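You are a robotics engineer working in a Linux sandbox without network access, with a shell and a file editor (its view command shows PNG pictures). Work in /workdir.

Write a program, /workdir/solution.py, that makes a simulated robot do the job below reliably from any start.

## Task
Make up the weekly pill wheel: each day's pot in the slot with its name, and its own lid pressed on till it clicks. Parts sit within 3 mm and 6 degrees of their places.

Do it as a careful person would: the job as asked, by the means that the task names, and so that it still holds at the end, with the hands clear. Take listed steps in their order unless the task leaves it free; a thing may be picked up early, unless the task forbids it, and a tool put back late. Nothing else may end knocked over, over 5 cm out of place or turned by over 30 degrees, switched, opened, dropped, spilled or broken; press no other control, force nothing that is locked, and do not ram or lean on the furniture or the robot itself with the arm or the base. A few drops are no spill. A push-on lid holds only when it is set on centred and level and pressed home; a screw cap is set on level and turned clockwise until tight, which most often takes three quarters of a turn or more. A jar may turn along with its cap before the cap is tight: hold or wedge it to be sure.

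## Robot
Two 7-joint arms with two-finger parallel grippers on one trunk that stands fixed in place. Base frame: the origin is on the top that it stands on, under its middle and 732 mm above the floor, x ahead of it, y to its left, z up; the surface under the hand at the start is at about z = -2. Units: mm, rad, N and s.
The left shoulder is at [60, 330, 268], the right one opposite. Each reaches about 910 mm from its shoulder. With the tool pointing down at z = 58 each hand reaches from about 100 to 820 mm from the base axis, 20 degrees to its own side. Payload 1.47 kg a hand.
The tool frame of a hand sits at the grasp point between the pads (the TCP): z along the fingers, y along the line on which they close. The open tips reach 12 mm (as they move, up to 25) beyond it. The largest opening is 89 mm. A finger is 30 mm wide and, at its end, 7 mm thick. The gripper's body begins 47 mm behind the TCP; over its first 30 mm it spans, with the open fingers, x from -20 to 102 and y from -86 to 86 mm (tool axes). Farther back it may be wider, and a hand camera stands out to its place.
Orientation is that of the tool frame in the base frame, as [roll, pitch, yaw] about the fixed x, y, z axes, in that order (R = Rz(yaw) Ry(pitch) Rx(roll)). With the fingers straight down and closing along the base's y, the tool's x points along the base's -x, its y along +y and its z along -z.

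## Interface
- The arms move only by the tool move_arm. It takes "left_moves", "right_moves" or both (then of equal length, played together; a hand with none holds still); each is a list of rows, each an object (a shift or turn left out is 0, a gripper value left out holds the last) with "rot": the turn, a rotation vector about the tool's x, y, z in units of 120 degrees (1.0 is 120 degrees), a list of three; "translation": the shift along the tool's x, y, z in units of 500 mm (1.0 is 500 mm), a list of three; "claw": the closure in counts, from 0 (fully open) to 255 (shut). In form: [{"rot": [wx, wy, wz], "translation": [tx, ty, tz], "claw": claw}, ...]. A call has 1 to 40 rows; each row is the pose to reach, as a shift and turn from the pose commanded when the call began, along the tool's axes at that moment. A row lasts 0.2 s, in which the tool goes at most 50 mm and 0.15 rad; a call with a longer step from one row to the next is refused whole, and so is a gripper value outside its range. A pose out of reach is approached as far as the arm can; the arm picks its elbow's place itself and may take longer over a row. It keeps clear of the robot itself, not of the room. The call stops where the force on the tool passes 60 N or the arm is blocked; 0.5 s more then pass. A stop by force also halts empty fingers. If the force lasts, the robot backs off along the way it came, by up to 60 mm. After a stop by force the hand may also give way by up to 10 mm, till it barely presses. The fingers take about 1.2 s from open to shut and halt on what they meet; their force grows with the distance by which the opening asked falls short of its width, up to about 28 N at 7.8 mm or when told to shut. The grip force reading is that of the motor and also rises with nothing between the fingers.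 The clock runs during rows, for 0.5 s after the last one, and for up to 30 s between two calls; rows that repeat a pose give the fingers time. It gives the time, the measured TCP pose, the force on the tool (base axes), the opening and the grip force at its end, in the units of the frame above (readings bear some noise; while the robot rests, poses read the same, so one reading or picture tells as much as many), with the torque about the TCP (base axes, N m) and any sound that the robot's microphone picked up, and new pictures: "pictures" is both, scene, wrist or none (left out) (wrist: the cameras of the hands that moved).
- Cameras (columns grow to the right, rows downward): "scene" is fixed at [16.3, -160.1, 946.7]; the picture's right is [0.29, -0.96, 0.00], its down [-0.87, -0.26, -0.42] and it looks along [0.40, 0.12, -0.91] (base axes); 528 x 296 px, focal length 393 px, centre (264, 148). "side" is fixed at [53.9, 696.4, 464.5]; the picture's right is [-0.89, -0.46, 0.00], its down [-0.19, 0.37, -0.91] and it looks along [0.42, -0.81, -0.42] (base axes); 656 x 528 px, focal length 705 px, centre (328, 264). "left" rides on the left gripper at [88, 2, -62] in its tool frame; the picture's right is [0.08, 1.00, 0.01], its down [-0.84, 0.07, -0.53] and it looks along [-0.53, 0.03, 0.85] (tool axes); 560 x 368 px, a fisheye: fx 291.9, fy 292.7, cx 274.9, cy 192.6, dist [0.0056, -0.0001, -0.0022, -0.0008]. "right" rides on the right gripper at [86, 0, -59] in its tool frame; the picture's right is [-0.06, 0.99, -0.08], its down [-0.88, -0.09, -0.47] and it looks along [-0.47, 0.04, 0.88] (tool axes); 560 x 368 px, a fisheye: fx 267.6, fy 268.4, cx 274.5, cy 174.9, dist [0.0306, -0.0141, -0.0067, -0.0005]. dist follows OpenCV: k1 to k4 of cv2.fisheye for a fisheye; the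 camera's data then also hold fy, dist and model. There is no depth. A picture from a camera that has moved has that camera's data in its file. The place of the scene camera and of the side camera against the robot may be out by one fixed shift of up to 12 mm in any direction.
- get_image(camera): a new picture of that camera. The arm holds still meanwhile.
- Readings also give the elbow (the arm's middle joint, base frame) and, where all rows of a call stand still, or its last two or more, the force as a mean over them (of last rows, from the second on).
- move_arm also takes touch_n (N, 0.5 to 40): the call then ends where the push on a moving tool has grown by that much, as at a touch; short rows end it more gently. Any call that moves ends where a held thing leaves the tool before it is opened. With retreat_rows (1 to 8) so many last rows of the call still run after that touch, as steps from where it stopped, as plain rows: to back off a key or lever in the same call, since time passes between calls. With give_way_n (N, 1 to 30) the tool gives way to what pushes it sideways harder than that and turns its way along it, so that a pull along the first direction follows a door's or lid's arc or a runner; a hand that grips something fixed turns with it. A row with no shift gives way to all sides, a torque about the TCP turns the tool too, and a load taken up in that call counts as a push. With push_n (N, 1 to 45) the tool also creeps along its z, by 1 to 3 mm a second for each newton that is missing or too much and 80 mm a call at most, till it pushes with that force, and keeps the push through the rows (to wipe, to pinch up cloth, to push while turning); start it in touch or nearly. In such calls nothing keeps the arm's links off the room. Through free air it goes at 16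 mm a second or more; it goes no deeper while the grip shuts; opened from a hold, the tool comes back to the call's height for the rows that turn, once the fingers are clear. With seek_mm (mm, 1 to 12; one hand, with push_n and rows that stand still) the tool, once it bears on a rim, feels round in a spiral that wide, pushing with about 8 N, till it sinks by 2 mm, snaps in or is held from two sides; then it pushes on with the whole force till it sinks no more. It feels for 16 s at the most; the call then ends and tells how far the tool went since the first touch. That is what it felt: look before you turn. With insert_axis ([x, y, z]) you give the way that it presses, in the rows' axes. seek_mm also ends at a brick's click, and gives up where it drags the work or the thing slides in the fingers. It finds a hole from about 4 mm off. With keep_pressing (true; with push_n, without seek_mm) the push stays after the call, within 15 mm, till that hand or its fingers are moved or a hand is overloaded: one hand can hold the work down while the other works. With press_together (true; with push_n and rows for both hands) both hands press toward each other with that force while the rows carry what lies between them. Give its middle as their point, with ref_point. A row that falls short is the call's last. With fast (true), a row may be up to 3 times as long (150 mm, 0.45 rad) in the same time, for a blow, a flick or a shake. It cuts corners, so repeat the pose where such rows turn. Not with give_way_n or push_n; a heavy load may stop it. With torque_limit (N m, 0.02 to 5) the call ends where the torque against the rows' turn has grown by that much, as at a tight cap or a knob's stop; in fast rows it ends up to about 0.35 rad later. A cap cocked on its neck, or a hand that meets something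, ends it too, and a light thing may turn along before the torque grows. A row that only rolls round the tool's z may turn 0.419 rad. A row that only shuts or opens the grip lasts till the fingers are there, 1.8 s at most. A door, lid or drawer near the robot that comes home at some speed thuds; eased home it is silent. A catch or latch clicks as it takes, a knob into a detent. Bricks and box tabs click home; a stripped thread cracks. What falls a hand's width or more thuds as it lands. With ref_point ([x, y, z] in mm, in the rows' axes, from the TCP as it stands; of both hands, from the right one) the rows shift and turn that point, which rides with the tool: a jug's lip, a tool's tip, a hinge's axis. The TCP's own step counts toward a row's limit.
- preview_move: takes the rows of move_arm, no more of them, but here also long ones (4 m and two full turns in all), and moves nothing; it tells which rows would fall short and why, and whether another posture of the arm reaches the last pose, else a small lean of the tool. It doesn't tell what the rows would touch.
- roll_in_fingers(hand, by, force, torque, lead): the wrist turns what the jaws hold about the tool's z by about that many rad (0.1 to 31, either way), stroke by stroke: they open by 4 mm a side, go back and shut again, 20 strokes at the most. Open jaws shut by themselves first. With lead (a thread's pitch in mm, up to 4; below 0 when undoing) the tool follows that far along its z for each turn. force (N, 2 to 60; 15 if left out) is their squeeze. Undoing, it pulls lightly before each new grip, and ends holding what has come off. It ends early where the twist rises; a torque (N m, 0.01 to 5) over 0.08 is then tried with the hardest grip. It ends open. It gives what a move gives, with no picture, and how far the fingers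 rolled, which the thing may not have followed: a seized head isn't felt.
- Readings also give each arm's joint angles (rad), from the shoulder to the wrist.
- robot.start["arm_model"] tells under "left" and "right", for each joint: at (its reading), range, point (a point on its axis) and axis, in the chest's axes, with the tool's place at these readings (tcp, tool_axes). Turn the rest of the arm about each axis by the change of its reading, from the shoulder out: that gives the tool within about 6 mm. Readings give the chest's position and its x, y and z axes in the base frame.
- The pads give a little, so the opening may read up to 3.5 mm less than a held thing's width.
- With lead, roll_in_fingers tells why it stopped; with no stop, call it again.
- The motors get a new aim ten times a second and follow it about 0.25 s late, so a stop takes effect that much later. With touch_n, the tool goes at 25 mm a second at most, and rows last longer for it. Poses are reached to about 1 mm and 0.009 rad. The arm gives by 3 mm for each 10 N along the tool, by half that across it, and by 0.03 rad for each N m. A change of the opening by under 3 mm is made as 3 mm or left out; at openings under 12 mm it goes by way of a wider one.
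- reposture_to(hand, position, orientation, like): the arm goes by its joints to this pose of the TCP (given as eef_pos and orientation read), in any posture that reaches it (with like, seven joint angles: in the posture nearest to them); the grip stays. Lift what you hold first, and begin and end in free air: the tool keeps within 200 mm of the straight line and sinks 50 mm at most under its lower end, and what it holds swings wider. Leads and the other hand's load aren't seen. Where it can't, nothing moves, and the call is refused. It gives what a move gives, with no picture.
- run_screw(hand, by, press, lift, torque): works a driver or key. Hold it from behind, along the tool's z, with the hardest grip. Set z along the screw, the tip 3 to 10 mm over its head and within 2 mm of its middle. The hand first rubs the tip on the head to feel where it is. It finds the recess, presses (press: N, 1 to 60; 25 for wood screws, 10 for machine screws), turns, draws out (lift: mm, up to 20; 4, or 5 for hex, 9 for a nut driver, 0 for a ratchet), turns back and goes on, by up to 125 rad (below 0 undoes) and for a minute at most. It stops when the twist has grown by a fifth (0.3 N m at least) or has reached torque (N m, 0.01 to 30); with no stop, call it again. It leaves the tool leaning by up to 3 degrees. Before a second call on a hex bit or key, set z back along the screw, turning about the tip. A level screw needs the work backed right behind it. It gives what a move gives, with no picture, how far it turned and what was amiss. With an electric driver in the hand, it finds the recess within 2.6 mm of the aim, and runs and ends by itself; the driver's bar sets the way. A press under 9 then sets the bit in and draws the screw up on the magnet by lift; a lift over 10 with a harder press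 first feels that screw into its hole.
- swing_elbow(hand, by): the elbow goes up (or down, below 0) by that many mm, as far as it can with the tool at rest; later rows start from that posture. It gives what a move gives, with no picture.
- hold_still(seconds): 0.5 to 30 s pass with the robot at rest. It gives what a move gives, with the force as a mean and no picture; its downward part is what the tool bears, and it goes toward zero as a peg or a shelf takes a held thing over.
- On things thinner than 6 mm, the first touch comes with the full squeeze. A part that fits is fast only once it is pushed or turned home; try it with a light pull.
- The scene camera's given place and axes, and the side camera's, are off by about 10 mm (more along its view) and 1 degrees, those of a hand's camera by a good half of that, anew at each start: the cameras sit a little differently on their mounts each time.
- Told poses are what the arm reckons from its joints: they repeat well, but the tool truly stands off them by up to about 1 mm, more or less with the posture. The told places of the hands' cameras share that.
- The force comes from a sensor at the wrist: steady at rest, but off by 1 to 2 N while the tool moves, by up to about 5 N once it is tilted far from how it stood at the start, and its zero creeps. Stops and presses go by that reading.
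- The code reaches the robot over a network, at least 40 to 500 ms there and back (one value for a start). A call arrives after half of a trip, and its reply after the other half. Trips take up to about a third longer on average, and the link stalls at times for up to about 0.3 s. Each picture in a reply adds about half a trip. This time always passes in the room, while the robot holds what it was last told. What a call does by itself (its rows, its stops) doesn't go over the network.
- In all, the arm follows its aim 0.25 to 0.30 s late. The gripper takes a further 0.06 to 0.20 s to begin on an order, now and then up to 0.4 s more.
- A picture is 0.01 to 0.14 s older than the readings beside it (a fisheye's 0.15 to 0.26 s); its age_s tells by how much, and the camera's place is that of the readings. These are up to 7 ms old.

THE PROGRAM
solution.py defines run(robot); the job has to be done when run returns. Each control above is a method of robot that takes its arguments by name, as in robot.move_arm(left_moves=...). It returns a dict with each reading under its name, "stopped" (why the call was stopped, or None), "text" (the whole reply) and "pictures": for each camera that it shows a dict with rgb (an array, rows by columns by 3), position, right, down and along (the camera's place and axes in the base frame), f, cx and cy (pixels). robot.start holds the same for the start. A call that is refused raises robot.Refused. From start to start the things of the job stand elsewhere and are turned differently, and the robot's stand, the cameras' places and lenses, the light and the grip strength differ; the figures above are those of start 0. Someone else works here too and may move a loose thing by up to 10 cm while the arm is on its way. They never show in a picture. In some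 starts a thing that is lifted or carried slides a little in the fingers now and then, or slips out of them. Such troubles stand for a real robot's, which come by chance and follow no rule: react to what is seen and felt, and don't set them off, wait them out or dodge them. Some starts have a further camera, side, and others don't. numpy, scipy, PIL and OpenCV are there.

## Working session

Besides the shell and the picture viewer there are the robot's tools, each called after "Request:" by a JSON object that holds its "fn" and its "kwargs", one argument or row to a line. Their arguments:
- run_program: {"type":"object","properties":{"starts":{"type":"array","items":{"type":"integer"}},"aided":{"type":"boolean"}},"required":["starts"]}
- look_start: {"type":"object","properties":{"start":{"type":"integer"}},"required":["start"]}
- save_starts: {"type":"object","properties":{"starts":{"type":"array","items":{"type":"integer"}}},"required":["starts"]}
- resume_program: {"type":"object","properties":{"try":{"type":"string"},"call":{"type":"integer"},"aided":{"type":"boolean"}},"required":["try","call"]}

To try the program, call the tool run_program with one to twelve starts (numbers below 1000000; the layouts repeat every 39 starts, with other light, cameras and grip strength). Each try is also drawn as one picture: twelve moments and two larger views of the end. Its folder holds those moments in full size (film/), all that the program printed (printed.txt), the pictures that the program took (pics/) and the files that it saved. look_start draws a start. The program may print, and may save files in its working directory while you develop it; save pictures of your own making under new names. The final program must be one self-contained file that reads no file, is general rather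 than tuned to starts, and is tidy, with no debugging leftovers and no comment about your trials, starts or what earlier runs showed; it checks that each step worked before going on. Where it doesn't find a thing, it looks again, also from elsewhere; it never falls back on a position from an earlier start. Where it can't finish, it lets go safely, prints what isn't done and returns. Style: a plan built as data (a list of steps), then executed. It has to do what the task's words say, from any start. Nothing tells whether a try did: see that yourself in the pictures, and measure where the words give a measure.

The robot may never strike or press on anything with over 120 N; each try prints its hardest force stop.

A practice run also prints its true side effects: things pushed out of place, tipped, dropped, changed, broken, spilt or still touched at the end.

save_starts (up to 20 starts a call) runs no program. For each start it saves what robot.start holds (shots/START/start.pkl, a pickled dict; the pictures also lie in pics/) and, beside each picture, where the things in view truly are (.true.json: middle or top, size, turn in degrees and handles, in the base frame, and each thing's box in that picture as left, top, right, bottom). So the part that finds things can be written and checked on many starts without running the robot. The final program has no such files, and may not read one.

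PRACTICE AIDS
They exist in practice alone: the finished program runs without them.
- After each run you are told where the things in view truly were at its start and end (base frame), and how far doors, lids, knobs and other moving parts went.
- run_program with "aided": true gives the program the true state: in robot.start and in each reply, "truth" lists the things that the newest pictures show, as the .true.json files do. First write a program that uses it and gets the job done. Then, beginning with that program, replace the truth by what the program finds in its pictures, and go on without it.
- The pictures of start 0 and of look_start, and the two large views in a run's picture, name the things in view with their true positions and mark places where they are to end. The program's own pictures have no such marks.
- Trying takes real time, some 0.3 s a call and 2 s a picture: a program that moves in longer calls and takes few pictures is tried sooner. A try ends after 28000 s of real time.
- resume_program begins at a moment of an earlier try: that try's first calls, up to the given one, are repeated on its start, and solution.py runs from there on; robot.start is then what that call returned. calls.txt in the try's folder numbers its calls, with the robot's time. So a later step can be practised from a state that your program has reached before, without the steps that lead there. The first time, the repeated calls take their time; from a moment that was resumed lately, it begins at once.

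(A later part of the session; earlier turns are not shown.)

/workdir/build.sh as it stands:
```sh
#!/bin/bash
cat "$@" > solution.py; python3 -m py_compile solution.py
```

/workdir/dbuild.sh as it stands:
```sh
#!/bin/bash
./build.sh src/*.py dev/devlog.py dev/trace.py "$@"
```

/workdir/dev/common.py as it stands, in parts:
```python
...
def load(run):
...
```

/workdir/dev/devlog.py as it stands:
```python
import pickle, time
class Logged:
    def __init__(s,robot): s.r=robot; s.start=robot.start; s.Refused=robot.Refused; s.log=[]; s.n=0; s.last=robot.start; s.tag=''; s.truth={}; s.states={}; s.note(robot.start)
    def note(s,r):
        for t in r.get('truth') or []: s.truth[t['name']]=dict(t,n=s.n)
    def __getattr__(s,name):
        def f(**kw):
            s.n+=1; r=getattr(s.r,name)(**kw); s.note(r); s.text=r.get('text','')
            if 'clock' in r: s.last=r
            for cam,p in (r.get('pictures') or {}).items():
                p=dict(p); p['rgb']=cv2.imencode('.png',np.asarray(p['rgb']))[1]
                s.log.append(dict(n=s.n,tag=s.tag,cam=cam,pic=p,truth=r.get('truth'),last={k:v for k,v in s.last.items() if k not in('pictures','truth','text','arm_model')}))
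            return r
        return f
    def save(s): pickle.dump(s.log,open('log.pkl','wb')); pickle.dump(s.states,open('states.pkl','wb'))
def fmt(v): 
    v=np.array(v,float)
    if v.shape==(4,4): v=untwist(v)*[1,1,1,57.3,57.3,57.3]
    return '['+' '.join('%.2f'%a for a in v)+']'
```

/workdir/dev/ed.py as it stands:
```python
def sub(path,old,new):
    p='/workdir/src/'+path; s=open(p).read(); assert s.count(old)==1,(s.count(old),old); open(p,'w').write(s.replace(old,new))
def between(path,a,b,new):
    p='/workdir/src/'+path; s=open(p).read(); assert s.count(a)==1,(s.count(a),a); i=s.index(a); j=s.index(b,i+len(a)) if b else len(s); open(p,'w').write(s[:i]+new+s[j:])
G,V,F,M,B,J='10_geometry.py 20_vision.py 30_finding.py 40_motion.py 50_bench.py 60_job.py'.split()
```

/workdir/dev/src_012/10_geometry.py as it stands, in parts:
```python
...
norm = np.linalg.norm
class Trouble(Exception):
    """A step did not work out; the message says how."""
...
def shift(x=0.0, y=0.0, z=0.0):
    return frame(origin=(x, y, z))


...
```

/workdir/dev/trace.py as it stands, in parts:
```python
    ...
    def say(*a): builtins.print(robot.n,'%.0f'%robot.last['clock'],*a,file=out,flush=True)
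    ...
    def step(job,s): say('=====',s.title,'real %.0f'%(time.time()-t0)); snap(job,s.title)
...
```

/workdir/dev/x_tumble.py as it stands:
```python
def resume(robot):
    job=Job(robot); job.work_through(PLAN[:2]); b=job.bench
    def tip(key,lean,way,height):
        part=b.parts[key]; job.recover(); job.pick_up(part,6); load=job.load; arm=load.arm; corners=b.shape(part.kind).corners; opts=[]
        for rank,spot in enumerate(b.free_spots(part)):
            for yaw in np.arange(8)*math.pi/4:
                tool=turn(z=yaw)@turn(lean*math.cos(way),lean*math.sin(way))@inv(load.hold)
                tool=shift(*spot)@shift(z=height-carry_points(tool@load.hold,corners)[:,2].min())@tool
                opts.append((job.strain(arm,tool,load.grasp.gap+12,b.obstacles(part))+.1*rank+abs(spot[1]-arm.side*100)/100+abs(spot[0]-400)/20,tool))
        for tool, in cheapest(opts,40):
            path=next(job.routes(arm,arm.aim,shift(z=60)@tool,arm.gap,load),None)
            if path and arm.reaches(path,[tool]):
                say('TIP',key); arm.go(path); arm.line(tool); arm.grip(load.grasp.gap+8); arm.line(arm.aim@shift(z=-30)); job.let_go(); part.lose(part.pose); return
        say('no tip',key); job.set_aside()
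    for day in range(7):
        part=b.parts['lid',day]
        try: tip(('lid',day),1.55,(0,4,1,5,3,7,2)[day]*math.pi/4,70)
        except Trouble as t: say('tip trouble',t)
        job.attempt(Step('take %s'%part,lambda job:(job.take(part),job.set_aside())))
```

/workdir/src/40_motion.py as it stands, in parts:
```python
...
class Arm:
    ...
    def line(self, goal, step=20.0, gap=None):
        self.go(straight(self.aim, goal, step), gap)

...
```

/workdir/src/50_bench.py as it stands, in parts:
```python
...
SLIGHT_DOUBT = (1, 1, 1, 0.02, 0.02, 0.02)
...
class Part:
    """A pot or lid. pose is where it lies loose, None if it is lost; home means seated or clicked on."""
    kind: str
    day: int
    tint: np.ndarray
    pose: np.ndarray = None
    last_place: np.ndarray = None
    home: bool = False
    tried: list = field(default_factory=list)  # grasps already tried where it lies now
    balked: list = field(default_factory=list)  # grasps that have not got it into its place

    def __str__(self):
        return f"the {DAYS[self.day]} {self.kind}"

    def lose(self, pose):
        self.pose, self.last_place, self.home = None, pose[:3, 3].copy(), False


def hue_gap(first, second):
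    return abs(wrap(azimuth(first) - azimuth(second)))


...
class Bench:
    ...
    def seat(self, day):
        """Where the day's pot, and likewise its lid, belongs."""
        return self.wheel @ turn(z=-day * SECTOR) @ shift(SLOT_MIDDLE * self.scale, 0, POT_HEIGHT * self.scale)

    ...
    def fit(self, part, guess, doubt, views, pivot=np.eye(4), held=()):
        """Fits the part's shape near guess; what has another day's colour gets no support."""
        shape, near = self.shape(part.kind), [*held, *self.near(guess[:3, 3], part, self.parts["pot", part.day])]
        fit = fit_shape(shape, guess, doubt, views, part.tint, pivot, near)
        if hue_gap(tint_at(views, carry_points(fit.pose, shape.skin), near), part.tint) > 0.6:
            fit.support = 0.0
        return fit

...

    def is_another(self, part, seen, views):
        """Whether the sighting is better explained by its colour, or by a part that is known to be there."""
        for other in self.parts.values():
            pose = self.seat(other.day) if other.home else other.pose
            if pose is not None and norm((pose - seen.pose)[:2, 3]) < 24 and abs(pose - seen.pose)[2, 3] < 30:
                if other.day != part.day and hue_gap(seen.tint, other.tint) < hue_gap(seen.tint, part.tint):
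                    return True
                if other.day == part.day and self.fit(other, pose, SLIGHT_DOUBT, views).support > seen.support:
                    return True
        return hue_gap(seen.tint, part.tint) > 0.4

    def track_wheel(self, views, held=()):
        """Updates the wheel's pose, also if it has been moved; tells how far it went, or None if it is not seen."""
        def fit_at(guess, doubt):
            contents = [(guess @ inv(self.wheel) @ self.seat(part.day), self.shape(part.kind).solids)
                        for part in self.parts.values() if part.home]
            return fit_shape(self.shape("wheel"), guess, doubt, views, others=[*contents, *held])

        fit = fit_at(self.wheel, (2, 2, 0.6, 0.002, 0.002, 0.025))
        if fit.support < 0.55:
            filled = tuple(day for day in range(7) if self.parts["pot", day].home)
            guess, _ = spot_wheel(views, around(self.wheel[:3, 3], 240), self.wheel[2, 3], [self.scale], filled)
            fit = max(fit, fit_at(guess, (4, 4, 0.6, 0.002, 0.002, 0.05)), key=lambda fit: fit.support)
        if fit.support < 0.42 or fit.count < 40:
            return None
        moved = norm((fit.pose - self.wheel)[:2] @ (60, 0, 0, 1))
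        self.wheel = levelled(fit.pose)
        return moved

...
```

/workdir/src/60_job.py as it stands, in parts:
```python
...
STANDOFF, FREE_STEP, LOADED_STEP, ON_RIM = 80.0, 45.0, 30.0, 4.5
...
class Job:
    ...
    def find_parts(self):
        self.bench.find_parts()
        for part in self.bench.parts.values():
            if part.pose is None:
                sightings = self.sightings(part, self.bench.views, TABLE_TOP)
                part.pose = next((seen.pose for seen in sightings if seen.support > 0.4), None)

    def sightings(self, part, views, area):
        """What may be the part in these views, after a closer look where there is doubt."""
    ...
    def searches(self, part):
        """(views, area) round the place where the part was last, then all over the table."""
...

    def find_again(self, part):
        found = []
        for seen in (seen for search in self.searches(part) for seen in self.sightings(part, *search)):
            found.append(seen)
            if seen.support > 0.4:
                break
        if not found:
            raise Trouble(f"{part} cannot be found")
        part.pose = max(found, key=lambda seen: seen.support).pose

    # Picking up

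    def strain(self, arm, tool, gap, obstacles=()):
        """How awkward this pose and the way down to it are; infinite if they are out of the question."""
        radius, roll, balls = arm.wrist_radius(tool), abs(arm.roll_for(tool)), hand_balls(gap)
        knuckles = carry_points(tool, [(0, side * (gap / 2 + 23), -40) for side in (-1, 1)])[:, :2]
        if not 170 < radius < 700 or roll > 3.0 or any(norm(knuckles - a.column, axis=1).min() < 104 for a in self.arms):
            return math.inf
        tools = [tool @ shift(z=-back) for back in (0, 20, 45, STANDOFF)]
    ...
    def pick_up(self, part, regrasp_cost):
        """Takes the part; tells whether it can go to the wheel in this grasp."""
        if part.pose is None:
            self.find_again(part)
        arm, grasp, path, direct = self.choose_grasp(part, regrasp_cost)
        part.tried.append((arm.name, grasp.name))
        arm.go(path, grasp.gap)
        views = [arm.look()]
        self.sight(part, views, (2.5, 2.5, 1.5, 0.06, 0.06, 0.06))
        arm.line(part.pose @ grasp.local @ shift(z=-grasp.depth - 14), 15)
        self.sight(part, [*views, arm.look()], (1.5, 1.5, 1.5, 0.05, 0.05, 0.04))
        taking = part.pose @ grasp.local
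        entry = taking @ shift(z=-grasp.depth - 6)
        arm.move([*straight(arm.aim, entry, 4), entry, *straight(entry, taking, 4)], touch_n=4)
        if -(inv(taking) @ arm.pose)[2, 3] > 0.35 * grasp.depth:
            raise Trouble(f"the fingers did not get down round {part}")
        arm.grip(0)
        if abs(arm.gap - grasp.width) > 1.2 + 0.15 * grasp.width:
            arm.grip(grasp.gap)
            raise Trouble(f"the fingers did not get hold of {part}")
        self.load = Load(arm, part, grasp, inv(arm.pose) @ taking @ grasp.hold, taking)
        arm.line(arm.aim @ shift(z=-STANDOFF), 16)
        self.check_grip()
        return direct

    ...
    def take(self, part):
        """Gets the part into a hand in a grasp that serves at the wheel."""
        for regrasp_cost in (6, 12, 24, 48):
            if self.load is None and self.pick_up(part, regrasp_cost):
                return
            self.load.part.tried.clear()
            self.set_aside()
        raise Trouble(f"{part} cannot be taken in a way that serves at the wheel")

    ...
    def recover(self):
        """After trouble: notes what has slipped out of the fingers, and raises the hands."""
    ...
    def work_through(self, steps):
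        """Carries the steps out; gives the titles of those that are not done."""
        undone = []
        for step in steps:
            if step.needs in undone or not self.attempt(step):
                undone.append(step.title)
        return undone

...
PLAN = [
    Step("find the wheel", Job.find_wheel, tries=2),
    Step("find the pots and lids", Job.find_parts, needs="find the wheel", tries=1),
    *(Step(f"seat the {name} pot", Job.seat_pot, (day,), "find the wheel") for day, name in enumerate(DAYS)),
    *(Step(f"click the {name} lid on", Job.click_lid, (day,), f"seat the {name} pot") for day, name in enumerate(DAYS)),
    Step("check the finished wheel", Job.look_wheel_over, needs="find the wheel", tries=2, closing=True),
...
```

View /workdir/v/a.png

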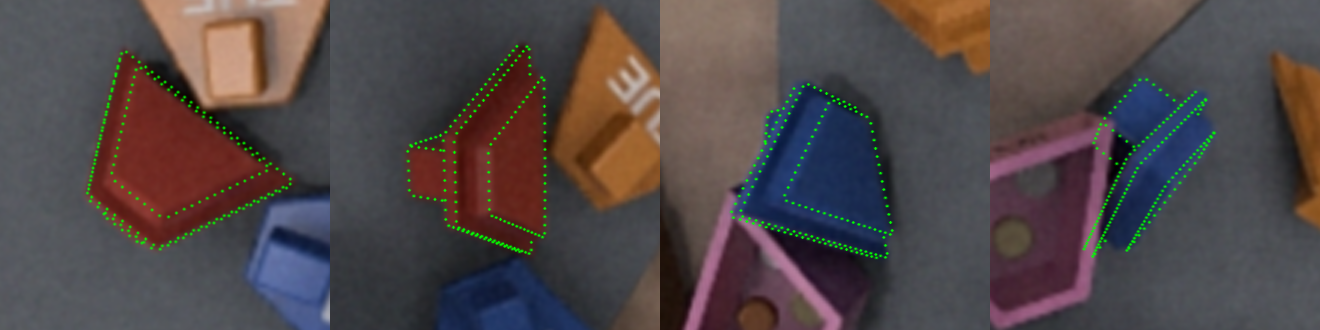

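```bash
cd /workdir/dev && cat > e5.py <<'E'
from ed import *
between(J,'    def find_again(self, part):','    # Picking up','''    def find_again(self, part):
        """Looks for a part that has gone; places where it has already been sought in vain count for less."""
        found = []
        for seen in (seen for search in self.searches(part) for seen in self.sightings(part, *search)):
            seen.support -= 0.08 * sum(norm(seen.pose[:3, 3] - place) < 10 for place in part.sought)
            found.append(seen)
            if seen.support > 0.44:
                break
        if not found:
            raise Trouble(f"{part} cannot be found")
        part.pose = max(found, key=lambda seen: seen.support).pose
        part.sought.append(part.pose[:3, 3])

''')
sub(J,'''        if part.pose is None:
            self.find_again(part)
''','''        if part.pose is not None and len(part.tried) > 1:
            part.lose(part.pose)
        if part.pose is None:
            self.find_again(part)
''')
sub(J,'''        arm.line(arm.aim @ shift(z=-STANDOFF), 16)
''','''        part.tried, part.sought = [], []
        arm.line(arm.aim @ shift(z=-STANDOFF), 16)
''')
sub(J,'''            self.load.part.tried.clear()
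''','')
sub(B,'''    tried: list = field(default_factory=list)  # grasps already tried where it lies now
''','''    sought: list = field(default_factory=list)  # places where it seemed to lie since it was last held
    tried: list = field(default_factory=list)  # grasps tried since it was last held
''')
between(B,'    def is_another(self','    def track_wheel','''    def is_another(self, part, seen, views):
        """Whether the sighting is better explained by its colour, or by a part that is or may be there."""
        for other in self.parts.values():
            pose = self.seat(other.day) if other.home else other.pose
            there = pose is not None and norm((pose - seen.pose)[:2, 3]) < 24 and abs(pose - seen.pose)[2, 3] < 30
            if other.day != part.day and (there or pose is None and other.kind == part.kind):
                if hue_gap(seen.tint, other.tint) < hue_gap(seen.tint, part.tint):
                    return True
            elif there and self.fit(other, pose, SLIGHT_DOUBT, views).support > seen.support:
                return True
        return hue_gap(seen.tint, part.tint) > 0.4

''')
E
python3 e5.py
python3 - <<'E'
p='/workdir/dev/x_tumble.py'; s=open(p).read()
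i=s.index("    for day in range(7)")
s=s[:i]+'''    for day in (0,1,4):
        part=b.parts['lid',day]
        try: tip(('lid',day),1.55,(0,4,1,5,3,7,2)[day]*math.pi/4,70); job.recover(); job.find_again(part)
        except Trouble as t: say('tip trouble',t)
    undone = job.work_through(PLAN[2:])
    for _ in range(2):
        if undone:
            undone = job.work_through([step for step in PLAN if step.title in undone or step.closing])
    print(undone)
'''
open(p,'w').write(s)
E
cd .. && ./dbuild.sh dev/x_tumble.py
```

```text
(no output)
```

Request:
{"fn": "run_program", "kwargs": {
  "starts": [100],
  "aided": true
}}

```text
start 100: the program ran to its end; ended at 810 s after 436 calls; force stops 0; side effects: none; picture: runs/017_start100/film.png
truly, at the start (base frame, mm): pill wheel base middle [338.0, 8.0, 10.0], turned -76.0 degrees; monday pot middle [344.0, 286.0, 15.0], turned -72.0 degrees; tuesday pot middle [235.0, 171.0, 15.0], turned -71.0 degrees; wednesday pot middle [363.0, 356.0, 13.0], turned -3.0 degrees; thursday pot middle [296.0, 179.0, 15.0], turned -75.0 degrees; friday pot middle [104.0, 220.0, 9.0], turned -71.0 degrees; saturday pot middle [392.0, 153.0, 15.0], turned -77.0 degrees; sunday pot middle [363.0, -113.0, 15.0], turned 162.0 degrees; monday lid middle [488.0, -241.0, 11.0], turned 29.0 degrees; tuesday lid middle [412.0, -279.0, 11.0], turned 82.0 degrees; wednesday lid middle [299.0, -120.0, 11.0], turned 147.0 degrees; thursday lid middle [436.0, -106.0, 11.0], turned 106.0 degrees; friday lid middle [356.0, -285.0, 11.0], turned -33.0 degrees; saturday lid middle [252.0, -323.0, 11.0], turned -134.0 degrees; sunday lid middle [264.0, 303.0, 11.0], turned -170.0 degrees; grey lid board middle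 [362.0, -212.0, -3.0], turned -83.0 degrees
truly, at the end (base frame, mm): pill wheel base middle [338.0, 8.0, 10.0], turned -76.0 degrees; monday pot middle [298.0, -2.0, 33.0], turned -76.0 degrees; tuesday pot middle [305.0, 35.0, 33.0], turned -127.0 degrees; wednesday pot middle [338.0, 50.0, 33.0], turned -179.0 degrees; thursday pot middle [372.0, 35.0, 33.0], turned 130.0 degrees; friday pot middle [380.0, 1.0, 33.0], turned 78.0 degrees; saturday pot middle [359.0, -29.0, 33.0], turned 27.0 degrees; sunday pot middle [321.0, -31.0, 33.0], turned -25.0 degrees; monday lid middle [298.0, -2.0, 53.0], turned -76.0 degrees; tuesday lid middle [305.0, 35.0, 53.0], turned -127.0 degrees; wednesday lid middle [338.0, 50.0, 53.0], turned -179.0 degrees; thursday lid middle [372.0, 35.0, 53.0], turned 130.0 degrees; friday lid middle [380.0, 1.0, 53.0], turned 78.0 degrees; saturday lid middle [359.0, -29.0, 53.0], turned 27.0 degrees; sunday lid middle [321.0, -31.0, 53.0], turned -25.0 degrees; filter cap middle [321.0, -498.0, 13.0], turned -89.0 degrees
260 Trying to click the Monday lid on: the Monday lid is not where it was seen
436 []
```

```bash
cd /workdir && for s in 100; do grep -E "grasp.*False|set down|TIP|tip|posture" runs/017_start$s/trace.txt | awk '$1>=70' | sed 's/np.float64//g; s/ the / /' | cut -c1-110; done
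```

```text
83 153 TIP ('lid', 0)
105 196  posture right True [ 0.2 -0.9 -0.6  2.3 -0.4  1.7  0.4]
116 210 TIP ('lid', 1)
133 243 tip trouble Friday lid is not where it was seen
197 363  grasp left ('body', 0, 0, -0.3) False [104.65 220.70 27.39] tilt 2
206 376  set down 147 119 25 0 lean 17
258 476  grasp right ('body', -1, 0, (-0.3)) False [406.11 -222.14 15.33] tilt 112
274 504  grasp right ('corners', -1, 0, (-0.15)) False [440.25 -228.53 13.99] tilt 138
283 521  set down 179 -89 19 60 lean 69
290 549  posture right True [ 0.2 -0.9 -0.6  2.3 -0.4  1.7  0.4]
```

```bash
cd /workdir && ./dbuild.sh && cat dev/sum.py
```

```text
import sys,glob,re
pat=sys.argv[1]; W=int(sys.argv[2]) if len(sys.argv)>2 else 150
for d in sorted(glob.glob('/workdir/runs/'+pat+'*')):
    try: L=open(d+'/trace.txt').read().splitlines()
    except Exception: print(d,'no trace'); continue
    n=int(d.split('start')[1]); 
    print('##',d.split('/')[-1],'layout',n%39,'calls',L[-1].split()[:2],'noreach',sum('noreach' in l for l in L),'aside',sum('set aside' in l for l in L),'lowelbow',sum('LOW ELBOW' in l for l in L),'push',[re.search(r"push_n': (\d+)",l).group(1) for l in L if 'snap' in l and 'push_n' in l],[l for l in L if '=====' in l][-1].split()[-1])
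    for l in L:
        if ' search' in l: print('   ',l[:W])
```

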